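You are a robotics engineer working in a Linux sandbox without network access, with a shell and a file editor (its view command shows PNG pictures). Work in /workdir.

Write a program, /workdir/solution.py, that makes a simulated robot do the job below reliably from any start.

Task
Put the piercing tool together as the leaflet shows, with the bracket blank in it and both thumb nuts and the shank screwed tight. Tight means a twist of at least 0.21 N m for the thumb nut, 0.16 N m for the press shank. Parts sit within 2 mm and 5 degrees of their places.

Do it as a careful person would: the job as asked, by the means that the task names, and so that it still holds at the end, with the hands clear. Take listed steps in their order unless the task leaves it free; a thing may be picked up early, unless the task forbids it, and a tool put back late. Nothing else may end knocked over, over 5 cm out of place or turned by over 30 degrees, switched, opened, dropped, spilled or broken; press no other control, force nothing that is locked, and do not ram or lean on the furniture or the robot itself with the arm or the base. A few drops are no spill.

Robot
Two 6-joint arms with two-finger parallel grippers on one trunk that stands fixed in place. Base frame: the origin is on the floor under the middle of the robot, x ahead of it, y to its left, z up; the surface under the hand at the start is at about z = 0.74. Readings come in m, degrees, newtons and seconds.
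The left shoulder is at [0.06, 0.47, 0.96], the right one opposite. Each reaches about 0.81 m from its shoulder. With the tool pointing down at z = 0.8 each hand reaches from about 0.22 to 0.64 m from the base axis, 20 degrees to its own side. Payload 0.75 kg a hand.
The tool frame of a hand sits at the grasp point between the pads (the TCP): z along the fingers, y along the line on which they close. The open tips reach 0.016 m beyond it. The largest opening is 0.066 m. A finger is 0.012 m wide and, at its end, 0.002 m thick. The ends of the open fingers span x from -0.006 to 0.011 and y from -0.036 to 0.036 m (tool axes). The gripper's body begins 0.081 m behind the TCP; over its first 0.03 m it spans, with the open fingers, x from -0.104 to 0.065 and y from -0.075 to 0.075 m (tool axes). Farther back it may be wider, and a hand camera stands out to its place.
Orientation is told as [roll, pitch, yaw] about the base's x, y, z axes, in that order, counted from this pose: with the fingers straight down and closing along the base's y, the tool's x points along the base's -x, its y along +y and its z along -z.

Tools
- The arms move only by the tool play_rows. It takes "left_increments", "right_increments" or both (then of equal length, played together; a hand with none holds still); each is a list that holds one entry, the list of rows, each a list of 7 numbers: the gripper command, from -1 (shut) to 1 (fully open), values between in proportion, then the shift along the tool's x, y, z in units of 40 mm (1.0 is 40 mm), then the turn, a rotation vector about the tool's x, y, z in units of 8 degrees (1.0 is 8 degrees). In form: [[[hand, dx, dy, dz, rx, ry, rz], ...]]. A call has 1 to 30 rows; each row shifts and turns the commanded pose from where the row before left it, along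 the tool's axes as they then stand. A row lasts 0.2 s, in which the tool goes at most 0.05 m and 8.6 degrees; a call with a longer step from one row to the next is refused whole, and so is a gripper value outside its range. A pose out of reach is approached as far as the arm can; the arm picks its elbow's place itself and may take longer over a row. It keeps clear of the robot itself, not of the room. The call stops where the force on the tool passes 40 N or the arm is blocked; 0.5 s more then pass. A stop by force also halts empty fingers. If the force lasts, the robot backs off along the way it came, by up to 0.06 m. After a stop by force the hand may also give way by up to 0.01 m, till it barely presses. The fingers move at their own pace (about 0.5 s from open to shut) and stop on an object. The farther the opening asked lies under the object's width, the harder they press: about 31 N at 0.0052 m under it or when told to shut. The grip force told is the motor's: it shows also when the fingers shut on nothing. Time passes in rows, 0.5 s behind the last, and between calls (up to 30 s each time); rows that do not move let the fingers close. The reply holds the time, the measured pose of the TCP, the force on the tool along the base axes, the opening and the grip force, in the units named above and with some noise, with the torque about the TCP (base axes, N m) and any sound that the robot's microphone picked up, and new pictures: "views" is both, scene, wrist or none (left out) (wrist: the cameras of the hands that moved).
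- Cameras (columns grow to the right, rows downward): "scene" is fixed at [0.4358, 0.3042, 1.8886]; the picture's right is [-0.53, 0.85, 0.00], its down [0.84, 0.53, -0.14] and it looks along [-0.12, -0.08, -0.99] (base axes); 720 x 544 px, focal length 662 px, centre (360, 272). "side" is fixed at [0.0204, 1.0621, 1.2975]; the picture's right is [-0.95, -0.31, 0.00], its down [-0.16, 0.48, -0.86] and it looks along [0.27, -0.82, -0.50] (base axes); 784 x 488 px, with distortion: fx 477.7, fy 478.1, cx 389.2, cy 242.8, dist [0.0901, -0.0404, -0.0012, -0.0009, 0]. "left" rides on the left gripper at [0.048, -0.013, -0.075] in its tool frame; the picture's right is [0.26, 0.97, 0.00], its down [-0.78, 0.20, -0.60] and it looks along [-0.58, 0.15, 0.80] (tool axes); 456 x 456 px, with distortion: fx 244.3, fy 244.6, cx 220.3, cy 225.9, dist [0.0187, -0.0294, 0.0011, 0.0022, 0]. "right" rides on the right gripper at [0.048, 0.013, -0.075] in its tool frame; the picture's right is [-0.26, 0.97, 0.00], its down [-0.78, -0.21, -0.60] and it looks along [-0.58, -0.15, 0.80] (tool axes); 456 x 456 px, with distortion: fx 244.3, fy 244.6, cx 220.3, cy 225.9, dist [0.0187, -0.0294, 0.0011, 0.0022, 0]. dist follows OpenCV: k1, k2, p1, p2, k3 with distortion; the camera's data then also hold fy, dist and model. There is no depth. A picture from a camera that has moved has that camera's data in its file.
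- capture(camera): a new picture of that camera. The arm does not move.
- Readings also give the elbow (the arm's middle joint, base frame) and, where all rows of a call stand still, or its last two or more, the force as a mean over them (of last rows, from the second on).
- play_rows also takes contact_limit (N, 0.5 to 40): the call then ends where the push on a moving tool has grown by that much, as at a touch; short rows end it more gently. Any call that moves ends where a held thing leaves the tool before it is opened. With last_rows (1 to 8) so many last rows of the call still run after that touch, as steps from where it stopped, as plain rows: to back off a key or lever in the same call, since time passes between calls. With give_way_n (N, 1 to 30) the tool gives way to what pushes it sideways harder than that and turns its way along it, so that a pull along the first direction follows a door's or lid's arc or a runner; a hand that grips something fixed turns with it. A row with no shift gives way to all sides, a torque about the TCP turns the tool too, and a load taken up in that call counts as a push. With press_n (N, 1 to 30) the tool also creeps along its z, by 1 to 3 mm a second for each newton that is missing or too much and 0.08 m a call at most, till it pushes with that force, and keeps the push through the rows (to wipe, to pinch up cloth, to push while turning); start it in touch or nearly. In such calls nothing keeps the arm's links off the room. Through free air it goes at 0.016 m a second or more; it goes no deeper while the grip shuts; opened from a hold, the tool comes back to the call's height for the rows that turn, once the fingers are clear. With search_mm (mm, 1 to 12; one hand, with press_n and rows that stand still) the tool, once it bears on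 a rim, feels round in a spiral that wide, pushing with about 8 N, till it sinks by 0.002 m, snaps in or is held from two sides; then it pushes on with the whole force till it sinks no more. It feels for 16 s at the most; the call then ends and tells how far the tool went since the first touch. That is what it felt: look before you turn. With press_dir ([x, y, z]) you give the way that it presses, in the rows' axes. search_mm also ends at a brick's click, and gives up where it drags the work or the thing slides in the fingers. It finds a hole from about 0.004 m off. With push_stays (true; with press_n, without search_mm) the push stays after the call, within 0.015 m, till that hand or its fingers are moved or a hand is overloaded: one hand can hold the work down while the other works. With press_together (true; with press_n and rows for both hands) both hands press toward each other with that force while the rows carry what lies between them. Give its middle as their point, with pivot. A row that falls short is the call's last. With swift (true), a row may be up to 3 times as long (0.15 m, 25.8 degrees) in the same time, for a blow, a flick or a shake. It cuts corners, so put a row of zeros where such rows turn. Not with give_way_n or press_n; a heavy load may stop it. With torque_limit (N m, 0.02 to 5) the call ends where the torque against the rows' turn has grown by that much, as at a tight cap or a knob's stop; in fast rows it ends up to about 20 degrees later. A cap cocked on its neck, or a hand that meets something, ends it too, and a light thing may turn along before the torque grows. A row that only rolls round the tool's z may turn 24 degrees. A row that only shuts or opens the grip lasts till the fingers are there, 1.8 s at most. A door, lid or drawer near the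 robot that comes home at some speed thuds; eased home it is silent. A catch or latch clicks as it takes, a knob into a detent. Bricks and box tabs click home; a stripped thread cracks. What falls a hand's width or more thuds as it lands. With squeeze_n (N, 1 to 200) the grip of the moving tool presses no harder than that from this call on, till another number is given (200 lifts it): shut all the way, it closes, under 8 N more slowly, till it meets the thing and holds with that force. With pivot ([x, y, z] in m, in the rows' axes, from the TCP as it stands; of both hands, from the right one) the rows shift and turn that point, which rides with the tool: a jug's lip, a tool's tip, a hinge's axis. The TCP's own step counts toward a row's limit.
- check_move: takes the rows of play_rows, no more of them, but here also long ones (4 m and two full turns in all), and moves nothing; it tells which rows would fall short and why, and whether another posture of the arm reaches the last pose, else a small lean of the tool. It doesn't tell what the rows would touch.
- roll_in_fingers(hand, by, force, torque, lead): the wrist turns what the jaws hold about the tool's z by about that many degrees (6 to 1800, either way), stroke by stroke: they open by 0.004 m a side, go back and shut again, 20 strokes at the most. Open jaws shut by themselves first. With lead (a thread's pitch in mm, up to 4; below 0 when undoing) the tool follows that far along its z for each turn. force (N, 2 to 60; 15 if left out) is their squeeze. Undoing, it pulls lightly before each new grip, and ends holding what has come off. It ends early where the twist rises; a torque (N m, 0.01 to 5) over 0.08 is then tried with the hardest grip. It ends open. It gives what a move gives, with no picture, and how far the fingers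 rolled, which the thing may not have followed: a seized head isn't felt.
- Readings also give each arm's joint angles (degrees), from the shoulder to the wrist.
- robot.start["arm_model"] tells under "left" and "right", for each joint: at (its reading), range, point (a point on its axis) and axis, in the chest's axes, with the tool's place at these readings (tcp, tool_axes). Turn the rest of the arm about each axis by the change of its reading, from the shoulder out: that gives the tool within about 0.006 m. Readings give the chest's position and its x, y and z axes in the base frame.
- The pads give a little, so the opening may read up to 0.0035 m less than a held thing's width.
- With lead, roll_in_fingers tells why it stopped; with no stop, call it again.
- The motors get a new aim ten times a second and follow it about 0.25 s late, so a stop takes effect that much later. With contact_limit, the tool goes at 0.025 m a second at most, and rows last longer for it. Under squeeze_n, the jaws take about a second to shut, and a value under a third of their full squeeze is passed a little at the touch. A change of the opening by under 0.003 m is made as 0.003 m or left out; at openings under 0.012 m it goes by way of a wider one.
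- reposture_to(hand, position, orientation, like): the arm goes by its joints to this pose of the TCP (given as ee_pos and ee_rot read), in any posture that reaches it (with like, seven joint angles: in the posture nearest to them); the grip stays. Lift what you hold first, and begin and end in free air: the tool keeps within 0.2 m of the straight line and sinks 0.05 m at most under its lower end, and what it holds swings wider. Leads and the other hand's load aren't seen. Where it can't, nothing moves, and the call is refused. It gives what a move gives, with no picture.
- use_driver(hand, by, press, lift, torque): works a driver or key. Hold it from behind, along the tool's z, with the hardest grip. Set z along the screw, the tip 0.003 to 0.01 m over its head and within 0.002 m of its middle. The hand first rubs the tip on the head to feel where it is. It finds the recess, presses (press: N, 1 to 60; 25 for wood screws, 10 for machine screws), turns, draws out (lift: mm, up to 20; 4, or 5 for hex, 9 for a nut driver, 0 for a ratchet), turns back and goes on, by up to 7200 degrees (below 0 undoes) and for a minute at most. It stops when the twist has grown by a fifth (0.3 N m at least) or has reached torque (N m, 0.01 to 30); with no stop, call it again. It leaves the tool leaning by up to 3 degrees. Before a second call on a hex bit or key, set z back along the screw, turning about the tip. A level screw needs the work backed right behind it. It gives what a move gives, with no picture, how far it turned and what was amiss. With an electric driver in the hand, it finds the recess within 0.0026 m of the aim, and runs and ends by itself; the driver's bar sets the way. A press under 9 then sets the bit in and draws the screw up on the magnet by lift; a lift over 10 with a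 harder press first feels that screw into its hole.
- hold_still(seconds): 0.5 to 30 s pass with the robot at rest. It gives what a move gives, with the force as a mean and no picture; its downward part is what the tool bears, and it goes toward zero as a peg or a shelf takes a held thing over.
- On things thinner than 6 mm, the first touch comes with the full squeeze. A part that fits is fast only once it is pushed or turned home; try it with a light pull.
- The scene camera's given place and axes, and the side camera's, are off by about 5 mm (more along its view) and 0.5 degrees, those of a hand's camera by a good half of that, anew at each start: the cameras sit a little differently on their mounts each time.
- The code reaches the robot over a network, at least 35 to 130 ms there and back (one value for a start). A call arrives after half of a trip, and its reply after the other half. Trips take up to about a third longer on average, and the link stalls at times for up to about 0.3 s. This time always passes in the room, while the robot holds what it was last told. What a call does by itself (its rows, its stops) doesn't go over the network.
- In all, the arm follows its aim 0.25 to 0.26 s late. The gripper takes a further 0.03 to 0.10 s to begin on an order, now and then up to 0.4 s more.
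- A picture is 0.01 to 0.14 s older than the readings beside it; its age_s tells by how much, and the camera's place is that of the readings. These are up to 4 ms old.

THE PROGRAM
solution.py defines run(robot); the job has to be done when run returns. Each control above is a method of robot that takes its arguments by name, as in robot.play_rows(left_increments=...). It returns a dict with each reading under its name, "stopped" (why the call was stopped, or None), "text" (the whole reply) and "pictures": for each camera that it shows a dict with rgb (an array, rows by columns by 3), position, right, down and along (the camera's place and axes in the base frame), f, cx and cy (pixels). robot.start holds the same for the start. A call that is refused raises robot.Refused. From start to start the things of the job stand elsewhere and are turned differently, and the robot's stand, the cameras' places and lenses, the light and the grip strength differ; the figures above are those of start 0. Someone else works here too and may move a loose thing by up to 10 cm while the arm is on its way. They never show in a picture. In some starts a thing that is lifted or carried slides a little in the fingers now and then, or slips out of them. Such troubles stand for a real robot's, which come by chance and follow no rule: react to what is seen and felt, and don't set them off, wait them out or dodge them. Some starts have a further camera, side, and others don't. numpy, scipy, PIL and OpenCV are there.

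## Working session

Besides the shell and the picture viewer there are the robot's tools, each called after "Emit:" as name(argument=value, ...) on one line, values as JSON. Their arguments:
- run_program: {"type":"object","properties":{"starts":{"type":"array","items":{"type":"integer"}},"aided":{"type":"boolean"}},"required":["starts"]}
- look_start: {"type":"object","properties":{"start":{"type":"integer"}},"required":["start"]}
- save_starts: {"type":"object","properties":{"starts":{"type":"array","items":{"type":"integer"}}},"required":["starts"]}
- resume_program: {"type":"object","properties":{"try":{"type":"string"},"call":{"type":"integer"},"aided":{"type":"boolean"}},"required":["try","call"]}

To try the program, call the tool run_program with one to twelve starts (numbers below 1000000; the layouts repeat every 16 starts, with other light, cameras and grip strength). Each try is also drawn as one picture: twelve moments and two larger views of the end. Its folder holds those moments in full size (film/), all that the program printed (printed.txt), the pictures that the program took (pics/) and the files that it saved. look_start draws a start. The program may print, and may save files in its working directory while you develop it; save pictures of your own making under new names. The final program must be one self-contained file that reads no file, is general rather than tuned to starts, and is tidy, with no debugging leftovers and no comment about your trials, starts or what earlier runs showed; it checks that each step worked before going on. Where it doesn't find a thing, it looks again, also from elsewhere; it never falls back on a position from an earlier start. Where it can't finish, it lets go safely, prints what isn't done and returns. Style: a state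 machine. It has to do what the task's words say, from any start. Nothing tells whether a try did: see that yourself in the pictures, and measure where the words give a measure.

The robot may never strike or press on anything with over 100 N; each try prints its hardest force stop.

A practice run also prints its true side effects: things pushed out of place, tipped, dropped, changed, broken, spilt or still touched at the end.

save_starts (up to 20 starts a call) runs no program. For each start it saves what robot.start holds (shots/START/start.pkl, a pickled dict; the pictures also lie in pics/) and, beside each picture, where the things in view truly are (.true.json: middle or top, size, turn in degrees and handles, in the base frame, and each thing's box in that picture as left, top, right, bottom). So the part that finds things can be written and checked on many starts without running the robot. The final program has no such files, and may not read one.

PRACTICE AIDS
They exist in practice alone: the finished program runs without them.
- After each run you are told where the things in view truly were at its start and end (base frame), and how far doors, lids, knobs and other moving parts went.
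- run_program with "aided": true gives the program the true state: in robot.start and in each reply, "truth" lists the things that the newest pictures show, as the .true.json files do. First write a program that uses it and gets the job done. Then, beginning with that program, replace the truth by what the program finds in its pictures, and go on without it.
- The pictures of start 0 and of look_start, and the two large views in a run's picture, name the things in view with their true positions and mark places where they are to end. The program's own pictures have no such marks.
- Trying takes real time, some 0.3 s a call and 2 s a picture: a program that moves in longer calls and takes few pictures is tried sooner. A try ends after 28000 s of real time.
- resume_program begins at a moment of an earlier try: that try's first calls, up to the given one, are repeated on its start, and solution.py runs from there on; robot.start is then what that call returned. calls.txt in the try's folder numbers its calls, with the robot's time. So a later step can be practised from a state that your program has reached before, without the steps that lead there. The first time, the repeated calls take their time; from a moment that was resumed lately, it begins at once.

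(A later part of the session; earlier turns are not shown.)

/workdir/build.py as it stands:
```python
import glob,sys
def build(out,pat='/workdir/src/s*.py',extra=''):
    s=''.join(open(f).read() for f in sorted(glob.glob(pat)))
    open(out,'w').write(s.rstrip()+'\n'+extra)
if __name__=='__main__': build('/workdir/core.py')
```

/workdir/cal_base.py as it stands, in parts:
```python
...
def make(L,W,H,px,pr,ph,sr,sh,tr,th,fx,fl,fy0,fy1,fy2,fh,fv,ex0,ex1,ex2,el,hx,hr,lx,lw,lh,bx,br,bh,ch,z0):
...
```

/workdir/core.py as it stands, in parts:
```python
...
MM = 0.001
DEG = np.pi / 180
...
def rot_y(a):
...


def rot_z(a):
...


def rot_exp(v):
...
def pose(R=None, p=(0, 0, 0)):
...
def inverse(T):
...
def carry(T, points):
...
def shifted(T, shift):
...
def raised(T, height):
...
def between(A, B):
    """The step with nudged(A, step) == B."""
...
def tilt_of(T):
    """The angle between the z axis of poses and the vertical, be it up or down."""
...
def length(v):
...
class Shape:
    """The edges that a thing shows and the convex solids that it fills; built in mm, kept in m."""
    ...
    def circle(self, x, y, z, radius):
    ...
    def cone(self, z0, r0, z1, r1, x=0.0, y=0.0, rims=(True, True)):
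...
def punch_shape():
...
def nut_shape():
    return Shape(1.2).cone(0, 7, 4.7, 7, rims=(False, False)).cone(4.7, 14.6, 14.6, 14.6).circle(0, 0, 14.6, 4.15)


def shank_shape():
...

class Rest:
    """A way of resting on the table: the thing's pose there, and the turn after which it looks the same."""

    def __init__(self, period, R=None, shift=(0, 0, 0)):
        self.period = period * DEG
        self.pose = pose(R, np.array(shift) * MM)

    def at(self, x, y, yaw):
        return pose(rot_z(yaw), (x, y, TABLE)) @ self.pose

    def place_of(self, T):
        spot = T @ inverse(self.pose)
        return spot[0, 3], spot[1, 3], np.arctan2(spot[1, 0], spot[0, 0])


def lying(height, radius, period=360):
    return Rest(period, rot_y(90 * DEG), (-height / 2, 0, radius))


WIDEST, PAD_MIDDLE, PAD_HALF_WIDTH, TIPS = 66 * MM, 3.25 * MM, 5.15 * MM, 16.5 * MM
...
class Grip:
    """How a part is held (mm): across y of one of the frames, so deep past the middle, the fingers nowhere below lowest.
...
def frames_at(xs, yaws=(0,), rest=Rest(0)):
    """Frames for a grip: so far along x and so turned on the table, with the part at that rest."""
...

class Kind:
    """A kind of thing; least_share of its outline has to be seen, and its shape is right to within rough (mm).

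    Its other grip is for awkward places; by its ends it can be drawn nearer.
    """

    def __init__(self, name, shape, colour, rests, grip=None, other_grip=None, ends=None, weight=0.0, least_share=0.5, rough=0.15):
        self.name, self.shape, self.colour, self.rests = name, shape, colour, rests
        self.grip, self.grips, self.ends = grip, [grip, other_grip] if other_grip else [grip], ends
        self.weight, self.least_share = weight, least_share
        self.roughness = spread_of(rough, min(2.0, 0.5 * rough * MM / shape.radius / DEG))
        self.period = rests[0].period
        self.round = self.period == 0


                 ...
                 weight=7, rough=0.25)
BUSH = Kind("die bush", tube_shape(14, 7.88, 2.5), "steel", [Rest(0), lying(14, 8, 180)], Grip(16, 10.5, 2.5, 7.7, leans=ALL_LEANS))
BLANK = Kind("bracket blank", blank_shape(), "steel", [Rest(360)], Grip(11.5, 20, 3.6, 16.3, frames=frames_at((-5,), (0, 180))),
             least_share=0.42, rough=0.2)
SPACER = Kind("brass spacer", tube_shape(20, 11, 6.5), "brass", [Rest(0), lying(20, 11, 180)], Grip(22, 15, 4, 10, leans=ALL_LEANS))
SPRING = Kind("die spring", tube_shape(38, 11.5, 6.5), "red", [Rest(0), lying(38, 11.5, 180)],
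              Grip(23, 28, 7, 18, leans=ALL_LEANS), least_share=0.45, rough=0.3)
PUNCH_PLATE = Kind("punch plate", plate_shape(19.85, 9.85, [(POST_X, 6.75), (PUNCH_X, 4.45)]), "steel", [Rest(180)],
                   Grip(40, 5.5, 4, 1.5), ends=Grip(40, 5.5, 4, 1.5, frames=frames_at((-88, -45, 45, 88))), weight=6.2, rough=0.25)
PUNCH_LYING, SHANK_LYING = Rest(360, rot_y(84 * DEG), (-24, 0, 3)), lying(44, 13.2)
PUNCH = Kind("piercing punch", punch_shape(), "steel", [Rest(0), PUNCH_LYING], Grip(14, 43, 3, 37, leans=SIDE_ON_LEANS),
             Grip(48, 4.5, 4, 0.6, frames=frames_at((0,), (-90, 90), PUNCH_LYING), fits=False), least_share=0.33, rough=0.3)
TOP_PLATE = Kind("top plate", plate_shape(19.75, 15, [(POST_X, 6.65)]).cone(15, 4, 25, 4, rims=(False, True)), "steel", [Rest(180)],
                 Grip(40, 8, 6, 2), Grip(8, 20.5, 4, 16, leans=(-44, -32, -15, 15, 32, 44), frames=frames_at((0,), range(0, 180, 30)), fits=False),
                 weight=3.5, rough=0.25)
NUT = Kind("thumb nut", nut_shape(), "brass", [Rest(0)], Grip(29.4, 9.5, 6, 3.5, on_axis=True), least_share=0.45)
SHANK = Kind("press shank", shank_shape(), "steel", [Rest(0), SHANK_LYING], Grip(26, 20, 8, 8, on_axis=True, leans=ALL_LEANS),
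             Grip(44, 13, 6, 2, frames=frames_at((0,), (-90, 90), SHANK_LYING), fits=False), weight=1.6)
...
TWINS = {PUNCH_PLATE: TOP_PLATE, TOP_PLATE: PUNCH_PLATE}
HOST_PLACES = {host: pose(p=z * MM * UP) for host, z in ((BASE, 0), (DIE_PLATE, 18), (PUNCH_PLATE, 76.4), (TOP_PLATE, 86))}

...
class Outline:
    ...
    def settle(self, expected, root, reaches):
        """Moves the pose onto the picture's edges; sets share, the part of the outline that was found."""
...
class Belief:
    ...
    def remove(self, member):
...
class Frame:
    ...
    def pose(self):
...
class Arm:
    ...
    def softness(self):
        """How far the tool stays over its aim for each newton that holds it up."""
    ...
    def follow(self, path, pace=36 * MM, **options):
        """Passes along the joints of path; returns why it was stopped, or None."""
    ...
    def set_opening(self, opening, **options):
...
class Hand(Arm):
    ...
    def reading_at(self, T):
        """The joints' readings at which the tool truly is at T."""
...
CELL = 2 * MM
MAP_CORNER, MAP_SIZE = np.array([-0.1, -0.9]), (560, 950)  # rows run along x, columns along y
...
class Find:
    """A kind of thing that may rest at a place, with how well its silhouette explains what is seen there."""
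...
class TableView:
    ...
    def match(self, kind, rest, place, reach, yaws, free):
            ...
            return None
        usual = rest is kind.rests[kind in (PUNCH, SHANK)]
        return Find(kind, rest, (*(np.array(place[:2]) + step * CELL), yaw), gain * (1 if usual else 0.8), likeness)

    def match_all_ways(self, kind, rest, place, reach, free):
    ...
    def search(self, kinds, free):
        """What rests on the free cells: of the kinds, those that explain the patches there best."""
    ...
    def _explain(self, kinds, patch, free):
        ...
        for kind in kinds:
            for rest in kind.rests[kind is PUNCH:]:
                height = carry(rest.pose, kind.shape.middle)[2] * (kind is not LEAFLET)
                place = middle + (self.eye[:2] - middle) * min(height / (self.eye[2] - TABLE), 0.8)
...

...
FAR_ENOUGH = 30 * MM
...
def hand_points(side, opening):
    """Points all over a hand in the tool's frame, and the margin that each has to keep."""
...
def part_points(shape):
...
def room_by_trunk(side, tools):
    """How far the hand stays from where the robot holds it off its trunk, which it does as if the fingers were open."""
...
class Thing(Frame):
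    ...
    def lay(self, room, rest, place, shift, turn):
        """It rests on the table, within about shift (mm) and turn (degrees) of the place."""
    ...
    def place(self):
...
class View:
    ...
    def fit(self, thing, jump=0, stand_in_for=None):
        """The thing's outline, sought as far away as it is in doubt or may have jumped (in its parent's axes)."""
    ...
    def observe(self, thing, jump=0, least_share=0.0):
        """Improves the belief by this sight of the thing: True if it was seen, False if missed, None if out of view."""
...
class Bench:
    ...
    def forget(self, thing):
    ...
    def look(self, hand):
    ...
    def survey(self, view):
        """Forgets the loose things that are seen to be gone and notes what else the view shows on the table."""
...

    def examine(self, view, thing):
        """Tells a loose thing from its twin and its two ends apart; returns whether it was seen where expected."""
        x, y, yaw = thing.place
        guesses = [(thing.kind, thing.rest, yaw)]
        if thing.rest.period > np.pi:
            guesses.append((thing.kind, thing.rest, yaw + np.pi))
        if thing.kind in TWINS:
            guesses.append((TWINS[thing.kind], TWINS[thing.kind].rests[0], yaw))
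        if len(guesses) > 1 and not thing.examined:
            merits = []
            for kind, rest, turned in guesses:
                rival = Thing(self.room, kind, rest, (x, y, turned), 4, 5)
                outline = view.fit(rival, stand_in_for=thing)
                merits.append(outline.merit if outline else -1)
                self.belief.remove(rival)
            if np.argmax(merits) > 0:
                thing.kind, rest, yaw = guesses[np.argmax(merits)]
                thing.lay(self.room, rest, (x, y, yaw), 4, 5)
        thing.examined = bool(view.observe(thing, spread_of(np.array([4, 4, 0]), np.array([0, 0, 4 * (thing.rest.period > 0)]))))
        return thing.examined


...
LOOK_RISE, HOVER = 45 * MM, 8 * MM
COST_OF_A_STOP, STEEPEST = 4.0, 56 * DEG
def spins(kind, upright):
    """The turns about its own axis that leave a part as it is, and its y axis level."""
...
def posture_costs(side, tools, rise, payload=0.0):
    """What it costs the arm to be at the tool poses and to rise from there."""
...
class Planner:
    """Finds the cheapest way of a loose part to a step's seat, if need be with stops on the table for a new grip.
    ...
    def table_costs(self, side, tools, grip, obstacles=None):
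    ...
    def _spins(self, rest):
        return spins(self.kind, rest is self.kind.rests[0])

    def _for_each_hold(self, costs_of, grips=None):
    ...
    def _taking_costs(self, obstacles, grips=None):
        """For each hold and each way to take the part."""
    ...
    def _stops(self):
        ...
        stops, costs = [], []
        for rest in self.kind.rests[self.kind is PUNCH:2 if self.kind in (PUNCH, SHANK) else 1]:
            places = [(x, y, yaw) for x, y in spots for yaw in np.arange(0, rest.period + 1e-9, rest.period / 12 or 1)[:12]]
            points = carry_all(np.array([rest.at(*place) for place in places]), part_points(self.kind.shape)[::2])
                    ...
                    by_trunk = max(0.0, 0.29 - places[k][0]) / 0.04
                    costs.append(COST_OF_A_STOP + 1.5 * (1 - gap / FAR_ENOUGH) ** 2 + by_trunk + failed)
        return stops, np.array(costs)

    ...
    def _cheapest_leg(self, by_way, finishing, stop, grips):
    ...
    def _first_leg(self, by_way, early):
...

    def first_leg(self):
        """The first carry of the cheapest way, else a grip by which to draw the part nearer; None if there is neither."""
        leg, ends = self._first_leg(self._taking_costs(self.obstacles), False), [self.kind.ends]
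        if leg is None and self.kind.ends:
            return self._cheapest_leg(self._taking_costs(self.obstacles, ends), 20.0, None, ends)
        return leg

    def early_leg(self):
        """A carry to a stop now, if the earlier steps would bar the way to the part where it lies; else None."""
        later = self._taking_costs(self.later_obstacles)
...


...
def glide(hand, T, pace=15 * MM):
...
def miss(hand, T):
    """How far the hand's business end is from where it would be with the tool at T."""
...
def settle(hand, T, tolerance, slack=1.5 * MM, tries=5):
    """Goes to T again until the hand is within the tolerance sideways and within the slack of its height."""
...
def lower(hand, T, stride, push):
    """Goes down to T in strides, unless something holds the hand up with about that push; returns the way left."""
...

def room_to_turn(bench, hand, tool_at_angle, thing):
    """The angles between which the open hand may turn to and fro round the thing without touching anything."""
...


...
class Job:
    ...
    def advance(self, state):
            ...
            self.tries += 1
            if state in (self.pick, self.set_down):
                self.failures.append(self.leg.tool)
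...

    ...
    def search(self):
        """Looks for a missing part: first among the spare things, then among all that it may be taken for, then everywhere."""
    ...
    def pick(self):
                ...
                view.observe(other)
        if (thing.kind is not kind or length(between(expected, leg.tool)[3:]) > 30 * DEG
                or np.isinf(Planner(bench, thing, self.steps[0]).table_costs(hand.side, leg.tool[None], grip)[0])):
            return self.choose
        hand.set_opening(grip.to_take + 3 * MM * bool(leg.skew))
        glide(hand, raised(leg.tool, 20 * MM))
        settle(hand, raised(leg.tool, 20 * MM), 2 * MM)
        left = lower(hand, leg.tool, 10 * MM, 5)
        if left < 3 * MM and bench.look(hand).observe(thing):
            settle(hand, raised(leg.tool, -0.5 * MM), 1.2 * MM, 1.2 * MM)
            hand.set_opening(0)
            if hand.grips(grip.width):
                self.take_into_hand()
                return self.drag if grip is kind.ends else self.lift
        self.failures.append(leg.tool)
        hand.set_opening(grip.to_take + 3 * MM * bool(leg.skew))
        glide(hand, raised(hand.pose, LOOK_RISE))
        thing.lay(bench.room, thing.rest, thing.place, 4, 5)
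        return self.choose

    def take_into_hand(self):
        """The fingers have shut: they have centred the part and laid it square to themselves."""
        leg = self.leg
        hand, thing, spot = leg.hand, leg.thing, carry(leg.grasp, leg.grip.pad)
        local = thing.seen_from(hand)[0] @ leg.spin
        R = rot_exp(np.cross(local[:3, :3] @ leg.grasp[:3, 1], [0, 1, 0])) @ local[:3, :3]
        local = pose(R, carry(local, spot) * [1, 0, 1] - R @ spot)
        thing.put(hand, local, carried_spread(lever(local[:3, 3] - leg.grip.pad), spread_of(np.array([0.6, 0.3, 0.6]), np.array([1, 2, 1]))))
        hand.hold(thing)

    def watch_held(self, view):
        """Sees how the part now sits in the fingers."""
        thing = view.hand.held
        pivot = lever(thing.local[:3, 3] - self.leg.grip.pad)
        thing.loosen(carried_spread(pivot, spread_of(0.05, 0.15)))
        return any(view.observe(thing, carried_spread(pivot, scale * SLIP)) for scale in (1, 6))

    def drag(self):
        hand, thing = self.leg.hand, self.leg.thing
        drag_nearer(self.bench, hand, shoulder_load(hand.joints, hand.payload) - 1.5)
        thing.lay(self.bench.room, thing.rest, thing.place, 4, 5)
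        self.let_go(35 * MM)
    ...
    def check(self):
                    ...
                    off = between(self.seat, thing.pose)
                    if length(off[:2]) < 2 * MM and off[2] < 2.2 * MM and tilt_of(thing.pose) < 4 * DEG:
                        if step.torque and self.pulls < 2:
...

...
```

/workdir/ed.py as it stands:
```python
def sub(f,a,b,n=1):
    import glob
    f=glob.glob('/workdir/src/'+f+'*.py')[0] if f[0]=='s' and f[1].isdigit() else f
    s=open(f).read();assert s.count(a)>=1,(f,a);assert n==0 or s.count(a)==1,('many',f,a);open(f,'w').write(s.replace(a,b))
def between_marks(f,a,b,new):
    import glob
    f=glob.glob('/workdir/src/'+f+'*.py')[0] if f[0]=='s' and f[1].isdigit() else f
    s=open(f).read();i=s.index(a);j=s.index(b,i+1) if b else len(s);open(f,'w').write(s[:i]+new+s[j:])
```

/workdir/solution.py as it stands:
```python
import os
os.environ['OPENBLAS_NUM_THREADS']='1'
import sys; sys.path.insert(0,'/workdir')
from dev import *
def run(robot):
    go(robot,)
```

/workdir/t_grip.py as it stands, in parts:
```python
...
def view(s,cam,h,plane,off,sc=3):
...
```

```bash
cd /workdir && cat > e1.py <<'EOF'
from ed import *
sub('s25','''    return Shape(1.2).cone(0, 7, 4.7, 7, rims=(False, False)).cone(4.7, 14.6, 14.6, 14.6).circle(0, 0, 14.6, 4.15)
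''','''    return Shape(1.2).cone(0, 7, 4.7, 7, rims=(True, False)).cone(4.7, 14.6, 14.6, 14.6).circle(0, 0, 0, 4.15).circle(0, 0, 14.6, 4.15)
''')
between_marks('s27','class Rest:','    def at(','''class Rest:
    """A way of resting on the table: the thing's pose there, and the turn after which it looks the same.

    The odds weigh it when things are sought; the toll is what it costs to set the thing down that way.
    """

    def __init__(self, period, R=None, shift=(0, 0, 0), odds=1.0, toll=0.0):
        self.period, self.odds, self.toll = period * DEG, odds, toll
        self.pose = pose(R, np.array(shift) * MM)

''')
sub('s27','''def lying(height, radius, period=360):
    return Rest(period, rot_y(90 * DEG), (-height / 2, 0, radius))
''','''def lying(height, radius, period=180, odds=0.8, toll=np.inf):
    return Rest(period, rot_y(90 * DEG), (-height / 2, 0, radius), odds, toll)
''')
sub('s27','lying(14, 8, 180)','lying(14, 8)');sub('s27','lying(20, 11, 180)','lying(20, 11)');sub('s27','lying(38, 11.5, 180)','lying(38, 11.5)')
sub('s27','''PUNCH_LYING, SHANK_LYING = Rest(360, rot_y(84 * DEG), (-24, 0, 3)), lying(44, 13.2)
PUNCH = Kind("piercing punch", punch_shape(), "steel", [Rest(0), PUNCH_LYING],''','''PUNCH_LYING, SHANK_LYING = Rest(360, rot_y(84 * DEG), (-24, 0, 3)), lying(44, 13.2, 360, odds=1, toll=0)
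NUT_ON_RIM, NUT_UPTURNED = lying(14.6, 14.6, 360, toll=6), Rest(0, rot_y(180 * DEG), (0, 0, 14.6), odds=0, toll=np.inf)
PUNCH = Kind("piercing punch", punch_shape(), "steel", [Rest(0, odds=0, toll=np.inf), PUNCH_LYING],''')
sub('s27','''NUT = Kind("thumb nut", nut_shape(), "brass", [Rest(0)], Grip(29.4, 9.5, 6, 3.5, on_axis=True), least_share=0.45)
SHANK = Kind("press shank", shank_shape(), "steel", [Rest(0), SHANK_LYING],''','''NUT = Kind("thumb nut", nut_shape(), "brass", [Rest(0), NUT_ON_RIM, NUT_UPTURNED], Grip(29.4, 9.5, 6, 3.5, on_axis=True),
           Grip(29.4, 5, 4.5, 0.8, leans=(-50, -44, -38, 38, 44, 50), frames=frames_at((0,), (0,), NUT_UPTURNED), fits=False), least_share=0.45)
SHANK = Kind("press shank", shank_shape(), "steel", [Rest(0, odds=0.8), SHANK_LYING],''')
sub('s27','''HOST_PLACES =''','''LOOK_ALIKES = {PUNCH_PLATE.rests[0]: (TOP_PLATE, TOP_PLATE.rests[0]), TOP_PLATE.rests[0]: (PUNCH_PLATE, PUNCH_PLATE.rests[0]),
               NUT.rests[0]: (NUT, NUT_UPTURNED), NUT_UPTURNED: (NUT, NUT.rests[0]), PUNCH_LYING: (SHANK, SHANK_LYING)}
HOST_PLACES =''')
sub('s27','''class Kind:''','''class Press(Grip):
    """Nearly shut fingers on the top of a resting part, astride it where it lies on its round side."""

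    def __init__(self, shape, rest):
        corners, lies = carry(rest.pose, shape.corners), abs(rest.pose[2, 2]) < 0.5
        top = corners[:, 2].max()
        axis, radius = (corners[corners[:, 2] > top - 1 * MM, 0].mean(), 0, top / (1 + lies)), lies * top / 2 / MM
        frames = [inverse(rest.pose) @ pose(rot_z(yaw * DEG) @ rot_exp(np.array([roll * DEG, 0, 0])), axis)
                  for yaw in ((0, 180) if rest.period else (0,)) for roll in (0, 20, -20)]
        super().__init__(1.1 * radius, radius, 0, radius, leans=(0, 20, -20, 35, -35), frames=frames, fits=False)
        self.to_take = self.to_let_go = self.width


class Kind:''')
sub('s50','''        usual = rest is kind.rests[kind in (PUNCH, SHANK)]
        return Find(kind, rest, (*(np.array(place[:2]) + step * CELL), yaw), gain * (1 if usual else 0.8), likeness)
''','''        return Find(kind, rest, (*(np.array(place[:2]) + step * CELL), yaw), gain * rest.odds, likeness)
''')
sub('s50','''            for rest in kind.rests[kind is PUNCH:]:
''','''            for rest in [rest for rest in kind.rests if rest.odds]:
''')
between_marks('s60','    def examine','''        thing.examined = bool(''','''    def examine(self, view, thing):
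        """Tells a loose thing from its look-alike and its two ends apart; returns whether it was seen where expected."""
        x, y, yaw = thing.place
        alike = [(thing.kind, thing.rest)] + ([LOOK_ALIKES[thing.rest]] if thing.rest in LOOK_ALIKES else [])
        guesses = [(kind, rest, yaw + turn) for kind, rest in alike for turn in ((0, np.pi) if rest.period > np.pi else (0,))]
        if len(guesses) > 1 and not thing.examined:
            merits = []
            for kind, rest, turned in guesses:
                rival = Thing(self.room, kind, rest, (x, y, turned), 4, 5)
                outline = view.fit(rival, stand_in_for=thing)
                merits.append(outline.merit if outline and (rest is thing.rest or outline.share > 0.55) else -1)
                self.belief.remove(rival)
            if np.argmax(merits) > 0:
                thing.kind, rest, yaw = guesses[np.argmax(merits)]
                thing.lay(self.room, rest, (x, y, yaw), 4, 5)
''')
sub('s65','''        return spins(self.kind, rest is self.kind.rests[0])
''','''        return spins(self.kind, rest.period == 0)
''')
sub('s65','''        for rest in self.kind.rests[self.kind is PUNCH:2 if self.kind in (PUNCH, SHANK) else 1]:
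''','''        for rest in [rest for rest in self.kind.rests if np.isfinite(rest.toll)]:
''')
sub('s65','costs.append(COST_OF_A_STOP + 1.5','costs.append(COST_OF_A_STOP + rest.toll + 1.5')
between_marks('s65','    def first_leg','    def early_leg','''    def first_leg(self):
        """The first carry of the cheapest way, else a hold by which to slide the part to a better place; None if there is neither."""
        leg = self._first_leg(self._taking_costs(self.obstacles), False)
        if leg is None:
            grips = [self.kind.ends or Press(self.kind.shape, self.thing.rest)]
            return self._cheapest_leg(self._taking_costs(self.obstacles, grips), 100.0, None, grips)
        return leg

''')
sub('s70','''def room_to_turn(''','''def way_into_the_open(bench, hand, thing):
    """The shift along the table that gives the thing most room, and that it and the hand on it are free to make."""
    obstacles, rivals = bench.obstacles(but=thing), []
    part, fingers = carry(thing.pose, part_points(thing.kind.shape)), carry(hand.pose, hand_points(hand.side, hand.opening)[0])
    for turn in np.arange(0, 360, 20) * DEG:
        way = rot_z(turn) @ [35 * MM, 0, 0]
        tool, shifts = shifted(hand.pose, way)[None], np.linspace(0.2, 1, 5)[:, None, None] * way
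        gaps = obstacles.gaps(part + shifts)
        tightest = np.minimum(np.minimum(gaps.min(1), obstacles.gaps(fingers + shifts).min(1)), 3 * MM)
        on_table = bench.top[tuple(np.round((thing.middle + 1.7 * way)[:2] / CELL - MAP_CORNER / CELL).astype(int))]
        room = gaps[-1].mean() + gaps[-1].min() + 2 * tightest.sum() + min(room_by_trunk(hand.side, tool)[0], FAR_ENOUGH)
        rivals.append((room + on_table - 2 * MM * posture_costs(hand.side, tool, LOOK_RISE)[0], way))
    return max(rivals, key=lambda rival: rival[0])[1]


def room_to_turn(''')
between_marks('s80','''        if (thing.kind is not kind or length(between(expected''','''    def take_into_hand''','''        if (thing.kind is not kind or length(between(expected, leg.tool)[3:]) > 30 * DEG
                or np.isinf(Planner(bench, thing, self.steps[0]).table_costs(hand.side, leg.tool[None], grip)[0])):
            return self.choose
        hand.set_opening(grip.to_take + 3 * MM * bool(leg.skew))
        above = raised(leg.tool, 20 * MM)
        glide(hand, above)
        if not settle(hand, above, 2 * MM) and miss(hand, above)[2] < -2.5 * MM:
            return self.let_be
        return self.slide if isinstance(grip, Press) else self.take

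    def take(self):
        hand, thing, grip = self.leg.hand, self.leg.thing, self.leg.grip
        if lower(hand, self.leg.tool, 10 * MM, 5) < 3 * MM and self.bench.look(hand).observe(thing):
            settle(hand, raised(self.leg.tool, -0.5 * MM), 1.2 * MM, 1.2 * MM)
            hand.set_opening(0)
            if hand.grips(grip.width):
                self.take_into_hand()
                return self.drag if grip is thing.kind.ends else self.lift
            hand.set_opening(grip.to_take + 3 * MM * bool(self.leg.skew))
        return self.let_be

    def let_be(self):
        """Draws back from a part that the fingers did not get round."""
        hand, thing = self.leg.hand, self.leg.thing
        self.failures.append(self.leg.tool)
        hand.bias = np.zeros(6)
        glide(hand, raised(hand.pose, LOOK_RISE))
        thing.lay(self.bench.room, thing.rest, thing.place, 4, 5)
        return self.choose

    def slide(self):
        """Presses the fingertips on a part that no grip can get at, and slides it into the open."""
        bench, leg = self.bench, self.leg
        hand, thing = leg.hand, leg.thing
        bench.look(hand).observe(thing)
        settle(hand, raised(leg.tool, 5 * MM), 0.8 * MM, 2 * MM)
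        way = way_into_the_open(bench, hand, thing)
        lower(hand, raised(leg.tool, -9 * MM), 3 * MM, 3)
        pressing = raised(hand.pose, -4 * hand.softness())
        hand.follow([hand.reading_at(shifted(pressing, share * way)) for share in np.linspace(0, 1, 8)], 3 * MM)
        hand.bias = np.zeros(6)
        glide(hand, raised(hand.pose, LOOK_RISE))
        hand.set_opening(WIDEST)
        bench.forget(thing)
        bench.survey(bench.look(hand))
        return self.choose

''')
sub('s80','''            if state in (self.pick, self.set_down):''','''            if state in (self.pick, self.take, self.slide, self.set_down):''')
sub('s80','''if length(off[:2]) < 2 * MM and off[2] < 2.2 * MM and tilt_of(thing.pose) < 4 * DEG:''','''if length(off[:2]) < 2 * MM and -2.8 * MM < off[2] < 2.2 * MM and tilt_of(thing.pose) < 4 * DEG:''')
EOF
python e1.py; grep -h DONE runs/03*_start*/log.txt runs/027*/log.txt | python -c "
import sys,re,collections
D=collections.defaultdict(list)
for l in sys.stdin:
    m=re.search(r'DONE (\w+ \w+).*\[(.*?)\]',l);D[m.group(1)].append(float(m.group(2).split()[2]))
for k,v in D.items(): print(k,sorted(v)[:4],sorted(v)[-3:])"; cat t_find.py | head -60
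```

```text
die bush [0.0, 0.0, 0.0, 0.0] [0.0, 0.0, 0.0]
die plate [0.0, 0.0, -0.0, 0.0] [0.0, 0.0, 0.0]
bracket blank [0.0, 0.0, 0.0, 0.0] [0.0, 0.0, -0.0]
brass spacer [0.0, 0.0, 0.0, 0.0] [0.0, 0.0, -0.0]
die spring [0.0, 0.0, 0.0, 0.0] [-0.0, 0.0, 0.0]
punch plate [0.0, 0.0, 0.0, 0.0] [0.0, 0.0, -0.0]
piercing punch [0.0, -0.0, 0.0, 0.0] [-0.0, -0.0, -0.0]
top plate [-0.0, -0.0, 0.0, -0.0] [0.0, 0.0, -0.0]
thumb nut [-0.0, -0.0, -0.0, -0.0] [-0.0, 0.0, 0.0]
press shank [-0.0, 0.0, 0.0, -0.0] [0.0, 0.0, -0.0]
import build; build.build('core.py')
from core import *
import pickle,sys,json,glob,time
from mont import mont
class R: pass
def truth(s):
    T={}
    for f in glob.glob(f'shots/{s}/pics/*.true.json'):
        for x in json.load(open(f))['things']: T[(x['name'],tuple(x['centre']))]=x
    return list(T.values())
def draw(V,finds):
    a=(V.matter*V.known*200+~V.known*60).astype(np.uint8);a=np.dstack([a]*3)
    for f in finds:
        c=cv2.findContours(V.silhouette(f.kind.shape,f.pose).astype(np.uint8),cv2.RETR_EXTERNAL,cv2.CHAIN_APPROX_NONE)[0];cv2.drawContours(a,c,-1,(0,0,255),1)
    a=np.ascontiguousarray(a[::-1,::-1])
    for f in finds:
        r,c=np.array(MAP_SIZE)-(np.array(f.place[:2])-MAP_CORNER)/CELL;cv2.putText(a,f.kind.name.split()[-1][:3]+f.kind.name[:1]+str(f.kind.rests.index(f.rest)),(int(c)+6,int(r)-6),0,.4,(0,255,0),1)
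    return a[70:450,100:780]
if __name__=='__main__':
  I=[]
  for s in map(int,sys.argv[1:]):
    d=pickle.load(open(f'shots/{s}/start.pkl','rb'));P=Picture(d['pictures']['scene']);r=R();r.start=d;t0=time.process_time()
    sc=[(TRUNK,np.eye(4),8*MM)]+[(arm_shape(h,Arm(r,h).joints),np.eye(4),8*MM) for h in SIDES]
    V=TableView(P,P.told_pose,sc);F=V.search(KINDS,V.known);T=truth(s);out=[];used=set()
    for f in F:
        c=carry(f.pose,f.kind.shape.middle);k=min(range(len(T)),key=lambda i:length(c[:2]-T[i]['centre'][:2]));e=length(c[:2]-T[k]['centre'][:2])
        if f.kind in(BASE,BLOCK,LEAFLET): out.append(f'{f.kind.name[:6]}({f.place[0]:.3f},{f.place[1]:.3f},{f.place[2]/DEG:.0f})');continue
        if 'plate' in f.kind.name and f.kind is not DIE_PLATE: out.append(f"{T[k]['name'][:3]}:{V.lightness(f.kind.shape,f.pose):.2f}");used.add(k);continue
        if e>.03 or T[k]['name']!=f.kind.name or f.kind.rests.index(f.rest)!=(f.kind in(PUNCH,SHANK)): out.append(f"!{f.kind.name}/{f.kind.rests.index(f.rest)}~{T[k]['name']}:{e*1e3:.0f}:{f.likeness:.2f}")
        used.add(k)
    print(s,'%.1fs'%(time.process_time()-t0),' '.join(out),'| missing',[T[k]['name'][-5:] for k in range(len(T)) if k not in used and T[k]['name']!='leaflet'],'far %.3f'%(MAP_POINTS[V.top][:,0].max()))
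    I.append(draw(V,F))
  mont(I[:12],3,'v/a.png',.95)
```

```bash
cd /workdir && python build.py && wc -l core.py src/*.py && cat build.py && cat dev.py && cat mk.py
```

```text
  2666 core.py
   113 src/s10_geometry.py
   115 src/s20_shape.py
   105 src/s25_parts.py
   145 src/s27_kinds.py
    82 src/s30_picture.py
    97 src/s35_fit.py
    82 src/s40_kinematics.py
    17 src/s42_body.py
    91 src/s44_belief.py
   146 src/s45_arm.py
    90 src/s47_hand.py
   198 src/s50_table.py
    83 src/s55_clear.py
   247 src/s60_bench.py
   248 src/s65_plan.py
   194 src/s70_moves.py
   613 src/s80_job.py
  5332 total
import glob,sys
def build(out,pat='/workdir/src/s*.py',extra=''):
    s=''.join(open(f).read() for f in sorted(glob.glob(pat)))
    open(out,'w').write(s.rstrip()+'\n'+extra)
if __name__=='__main__': build('/workdir/core.py')
"""development wrapper: logs, overlays, checkpoints"""
import sys,os,pickle,time,traceback,io,glob
sys.path.insert(0,'/workdir')
import core
from core import *
np.set_printoptions(precision=1,suppress=True,linewidth=200)
U=np.array([1e3]*3+[1/DEG]*3)
class G: calls=0; t=0; log=None; views=[]; n=0; job=None; truth=None; rec=[]
def log(*a):
    s=' '.join(str(x) for x in a)
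    if G.log: G.log.write(f'[{G.calls} {G.t:.0f}s] {s}\n');G.log.flush()
    else: print(s)
class Proxy:
    def __init__(s,r): s._r=r;s.start=r.start;s.Refused=r.Refused
    def __getattr__(s,n):
        f=getattr(s._r,n)
        def g(**k):
            G.calls+=1;o=f(**k);G.t=o.get('t',G.t)
            ex=[l for l in o['text'].split('\n') if not l.startswith(('t:','left_','right_','chest','left joints','right joints')) and l.strip()]
            ex=[l for l in ex if 'as much as was asked' not in l and 'stops so far' not in l]
            if ex and n!='capture': log('   reply',n,ex)
            if o.get('truth'): G.truth=o['truth']
            return o
        return g
CONST={}
def consts():
    for k in core.KINDS:
        CONST['k'+k.name]=k
        for i,g in enumerate(k.grips+[k.ends]):
            if g: CONST[f'g{k.name}{i}']=g
        for i,r in enumerate(k.rests): CONST[f'r{k.name}{i}']=r
    for i,s in enumerate(core.STEPS): CONST[f's{i}']=s
consts();IDS={id(v):k for k,v in CONST.items()}
class Pk(pickle.Pickler):
    def persistent_id(s,o):
        if isinstance(o,Proxy) or getattr(o,'is_robot',0) is True: return 'robot'
        if isinstance(o,dict) and 'text' in o and 'stopped' in o: return 'reply'
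        if isinstance(o,np.ndarray) and o.shape==MAP_SIZE and o.dtype==bool: return ('m',np.packbits(o).tobytes())
        return IDS.get(id(o))
def save(o,f):
    import zlib;b=io.BytesIO();Pk(b).dump(o);open(f,'wb').write(zlib.compress(b.getvalue(),1))
def load(f,robot=None):
    import zlib
    class Un(pickle.Unpickler):
        def persistent_load(s,p):
            if isinstance(p,tuple): return np.unpackbits(np.frombuffer(p[1],np.uint8))[:MAP_SIZE[0]*MAP_SIZE[1]].reshape(MAP_SIZE)>0
            return robot if p=='robot' else getattr(robot,'start',None) if p=='reply' else CONST[p]
    return Un(io.BytesIO(zlib.decompress(open(f,'rb').read()))).load()
def wrap(owner,name):
    def deco(g):
        f=getattr(owner,name);setattr(owner,name,lambda *a,**k:g(f,*a,**k))
    return deco
@wrap(Picture,'__init__')
def _(f,p,d):
    f(p,d);p.data={k:v for k,v in d.items() if k!='rgb'}
@wrap(View,'__init__')
def _(f,v,*a):
    f(v,*a);v.id=G.calls;v.marks=[];flush();G.views=[v]
    if G.log and G.job: save((G.job,v.hand.side if v.hand else 'scene',v.picture.data,cv2.imencode('.png',v.picture.rgb.astype(np.uint8))[1]),f'w/v{v.id}.pk')
def overlay(v):
    a=cv2.resize(v.picture.rgb[:,:,::-1].astype(np.uint8),None,fx=2,fy=2,interpolation=cv2.INTER_CUBIC)
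    a=cv2.LUT(a,(255*(np.arange(256)/255)**.75).astype(np.uint8))
    for o in v.marks:
        for p,fd in zip(o.pixels,o.found):
            x,y=np.round(2*p+.5).astype(int)
            if 0<=x<a.shape[1]-1 and 0<=y<a.shape[0]-1: a[y:y+2,x:x+2]=(0,255,0) if fd>.4 else (0,0,255)
    cv2.putText(a,str(v.id),(8,30),0,1,(0,255,255),2);return a
def flush():
    for v in G.views:
        if G.log: cv2.imwrite(f'w/o{v.id}.jpg',overlay(v),[cv2.IMWRITE_JPEG_QUALITY,92])
    G.views=[]
@wrap(View,'fit')
def _(f,v,thing,*a,**k):
    o=f(v,thing,*a,**k);v.last=o;v.first=getattr(v,'first',None) or o;return o
@wrap(View,'_accept')
def _(f,v,fr,o,r):
    v.taken=o;f(v,fr,o,r)
@wrap(View,'observe')
def _(f,v,thing,*a,**k):
    E=thing.seen_from(v.camera)[0];v.first=v.taken=None;r=f(v,thing,*a,**k);o=v.taken or v.first
    if o:
        v.marks.append(o);R=(v.hand.pose[:3,:3].T if isinstance(thing.parent,Hand) else np.eye(3))@v.camera.pose[:3,:3]
        log(f'   see{v.id} {thing.kind.name} {r} {o.share:.2f} n{o.spans.sum():.0f} d{length(o.deviation):.1f}'+' JUMP'*bool(o.jumped),axes_change(R)@between(E,o.pose)*U)
    return r
def tname(t):
    x,y,a=t.place;return f"{t.kind.name.replace('piercing ','').replace('brass ','').replace('thumb ','').replace('wooden ','').replace('bracket ','').replace('press ','')}{'/'*t.kind.rests.index(t.rest)}({x*1e3:.0f},{y*1e3:.0f}"+(f",{a/DEG:.0f})" if t.rest.period else ")")
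@wrap(Bench,'survey')
def _(f,b,v,*a,**k):
    old=list(b.things);t0=time.process_time();r=f(b,v,*a,**k)
    log(f'   survey{v.id} {time.process_time()-t0:.1f}s +',' '.join(tname(t) for t in b.things if t not in old),'-',' '.join(tname(t) for t in old if t not in b.things));return r
@wrap(Planner,'_cheapest_leg')
def _(f,p,*a,**k):
    l=f(p,*a,**k)
    log(f'   plan {tname(p.thing)}',l and f"{l.hand.side} {'' if l.grip is p.kind.grip else 'OTHER '}{'SKEW '*bool(l.skew)}lean {np.arctan2(-l.grasp[0,2],-l.grasp[2,2])/DEG:.0f} cost {l.cost:.1f} stop {l.stop and (p.kind.rests.index(l.stop[0]),np.array(l.stop[1])*[1e3,1e3,1/DEG])}");return l
@wrap(Arm,'follow')
def _(f,h,path,*a,**k):
    q0=h.joints;r=f(h,path,*a,**k);T=tool_at(h.side,path[-1]);d=length(T[:3,3]-tool_at(h.side,q0)[:3,3])
    G.rec.append(dict(call=G.calls,side=h.side,q0=q0,goal=path[-1],q=h.joints,aim=h.aim,bias=h.bias.copy(),heading=h.heading,k=k,a=a,r=r,f=h.force))
    log(f'   move {h.side[0]} {d*1e3:.1f} off',between(T,h.read_pose)*U,'F',h.force,'b',h.bias/DEG,*k.values(),r[:18] if r else '');return r
@wrap(Arm,'set_opening')
def _(f,h,o,**k):
    r=f(h,o,**k);log(f'   grip {h.side[0]} {o*1e3:.1f} -> {h.opening*1e3:.1f}',h.reply[h.side+'_grasp_force'],k or '');return r
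@wrap(Job,'swing_to')
def _(f,j,a):
    a0=j.angle;r=f(j,a);h=j.leg.hand;e=h.pose[:3,:3].T@miss(h,j.tool_on_screw(a))*1e3
    log(f'   roll {(a-a0)/DEG:.0f} -> {a/DEG:.0f} tw {h.twist:.2f} o {h.opening*1e3:.1f}',e,r or '');return r
@wrap(Arm,'rest')
def _(f,h,rows=1,**k):
    r=f(h,rows,**k)
    if rows==3: log(f'   mean {h.twist:.2f}')
    return r
@wrap(Job,'begin_step')
def _(f,j):
    t=getattr(j,'placed',None)
    if t and j.steps is not None:
        s=STEPS[len(STEPS)-len(j.steps)-1];S=j.bench.fitted(s.host).pose@s.seat
        log(f'DONE {s.name} tries {j.tries} misses {len(j.misses)} strokes {j.strokes}',between(S,t.pose)[:3]*1e3,f'tilt {tilt_of(t.pose)/DEG:.1f}')
    f(j)
@wrap(Job,'watch_held')
def _(f,j,v):
    r=f(j,v);t=v.hand.held
    if G.truth:
        T=G.truth['things'] if isinstance(G.truth,dict) else G.truth
        c=[x for x in T if x['name']==t.kind.name and length(t.middle-x['centre'])<.04]
        ref=[(x,o) for x in T for o in j.bench.things if o.parent is j.bench.first(BASE) and o.kind in(PUNCH_PLATE,TOP_PLATE) and x['name']==o.kind.name]
        if c: log('   truth tilt',c[0]['tilt'],f'mine {tilt_of(t.pose)/DEG:.1f} err',(t.middle-c[0]['centre'])*1e3,*[('ref',(o.middle-x['centre'])*1e3) for x,o in ref[:1]])
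    return r
@wrap(Bench,'note_touch')
def _(f,b,t,h,g):
    log(f'   touch {t.kind.name} {g*1e3:.1f}');f(b,t,h,g)
def _print(*a):
    log('PRINT',*a);print(f'[{G.calls}]',' '.join(map(str,a))[:110])
core.print=_print
def go(robot,resume=None,until=None,first=None,hook=None):
    os.makedirs('w',exist_ok=True);G.log=open('log.txt','w');R=Proxy(robot)
    if resume:
        job,name,G.calls=load(resume,R);name=first or name
        for k,v in dict(ready=True,early_carries=0,giving_up=False,searches=0,strokes=0,pulls=0,stiff_strokes=0,angle=0,failures=[],misses=[],placed=None).items(): job.__dict__.setdefault(k,v)
        for h in job.bench.hands:
            if h.side+'_joint angles' in robot.start: h.note(robot.start)
    else: job,name=Job(R),'find_base'
    G.job=job;state=getattr(job,name)
    if hook: hook(job)
    try:
        while state:
            name=state.__name__;save((job,name,G.calls),f'w/c{G.calls}_{name}.pk')
            log('STATE',name,job.steps[0].name if job.steps else '',f'cpu {time.process_time():.0f}')
            if until and until(job,name): break
            state=job.advance(state) if hasattr(job,'advance') else state()
    except Exception as e:
        log('EXC',traceback.format_exc());print('EXC',repr(e)[:200],traceback.format_exc().split('\n')[-4].strip()[:90])
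    finally:
        flush();pickle.dump(G.rec,open('rec.pkl','wb'))
        print('end',name,job.steps[0].name if job.steps else 'ALL',f'calls {G.calls} t {G.t:.0f} cpu {time.process_time():.0f}')

class FakeRobot:
    is_robot=True;start=None
def view_at(run,n):
    """the job and the view as they were at picture n of a run"""
    job,side,d,png=load(f'/workdir/runs/{run}/w/v{n}.pk',FakeRobot());b=job.bench;d['rgb']=cv2.imdecode(png,1)
    return job,View(b,b.scene_camera if side=='scene' else b.hands[SIDES.index(side)].camera,Picture(d))
import sys,build
build.build('/workdir/core.py')
open('/workdir/solution.py','w').write("import os\nos.environ['OPENBLAS_NUM_THREADS']='1'\nimport sys; sys.path.insert(0,'/workdir')\nfrom dev import *\n"+(sys.argv[2]+'\n' if len(sys.argv)>2 else '')+"def run(robot):\n    go(robot,"+(sys.argv[1] if len(sys.argv)>1 else '')+")\n")
```

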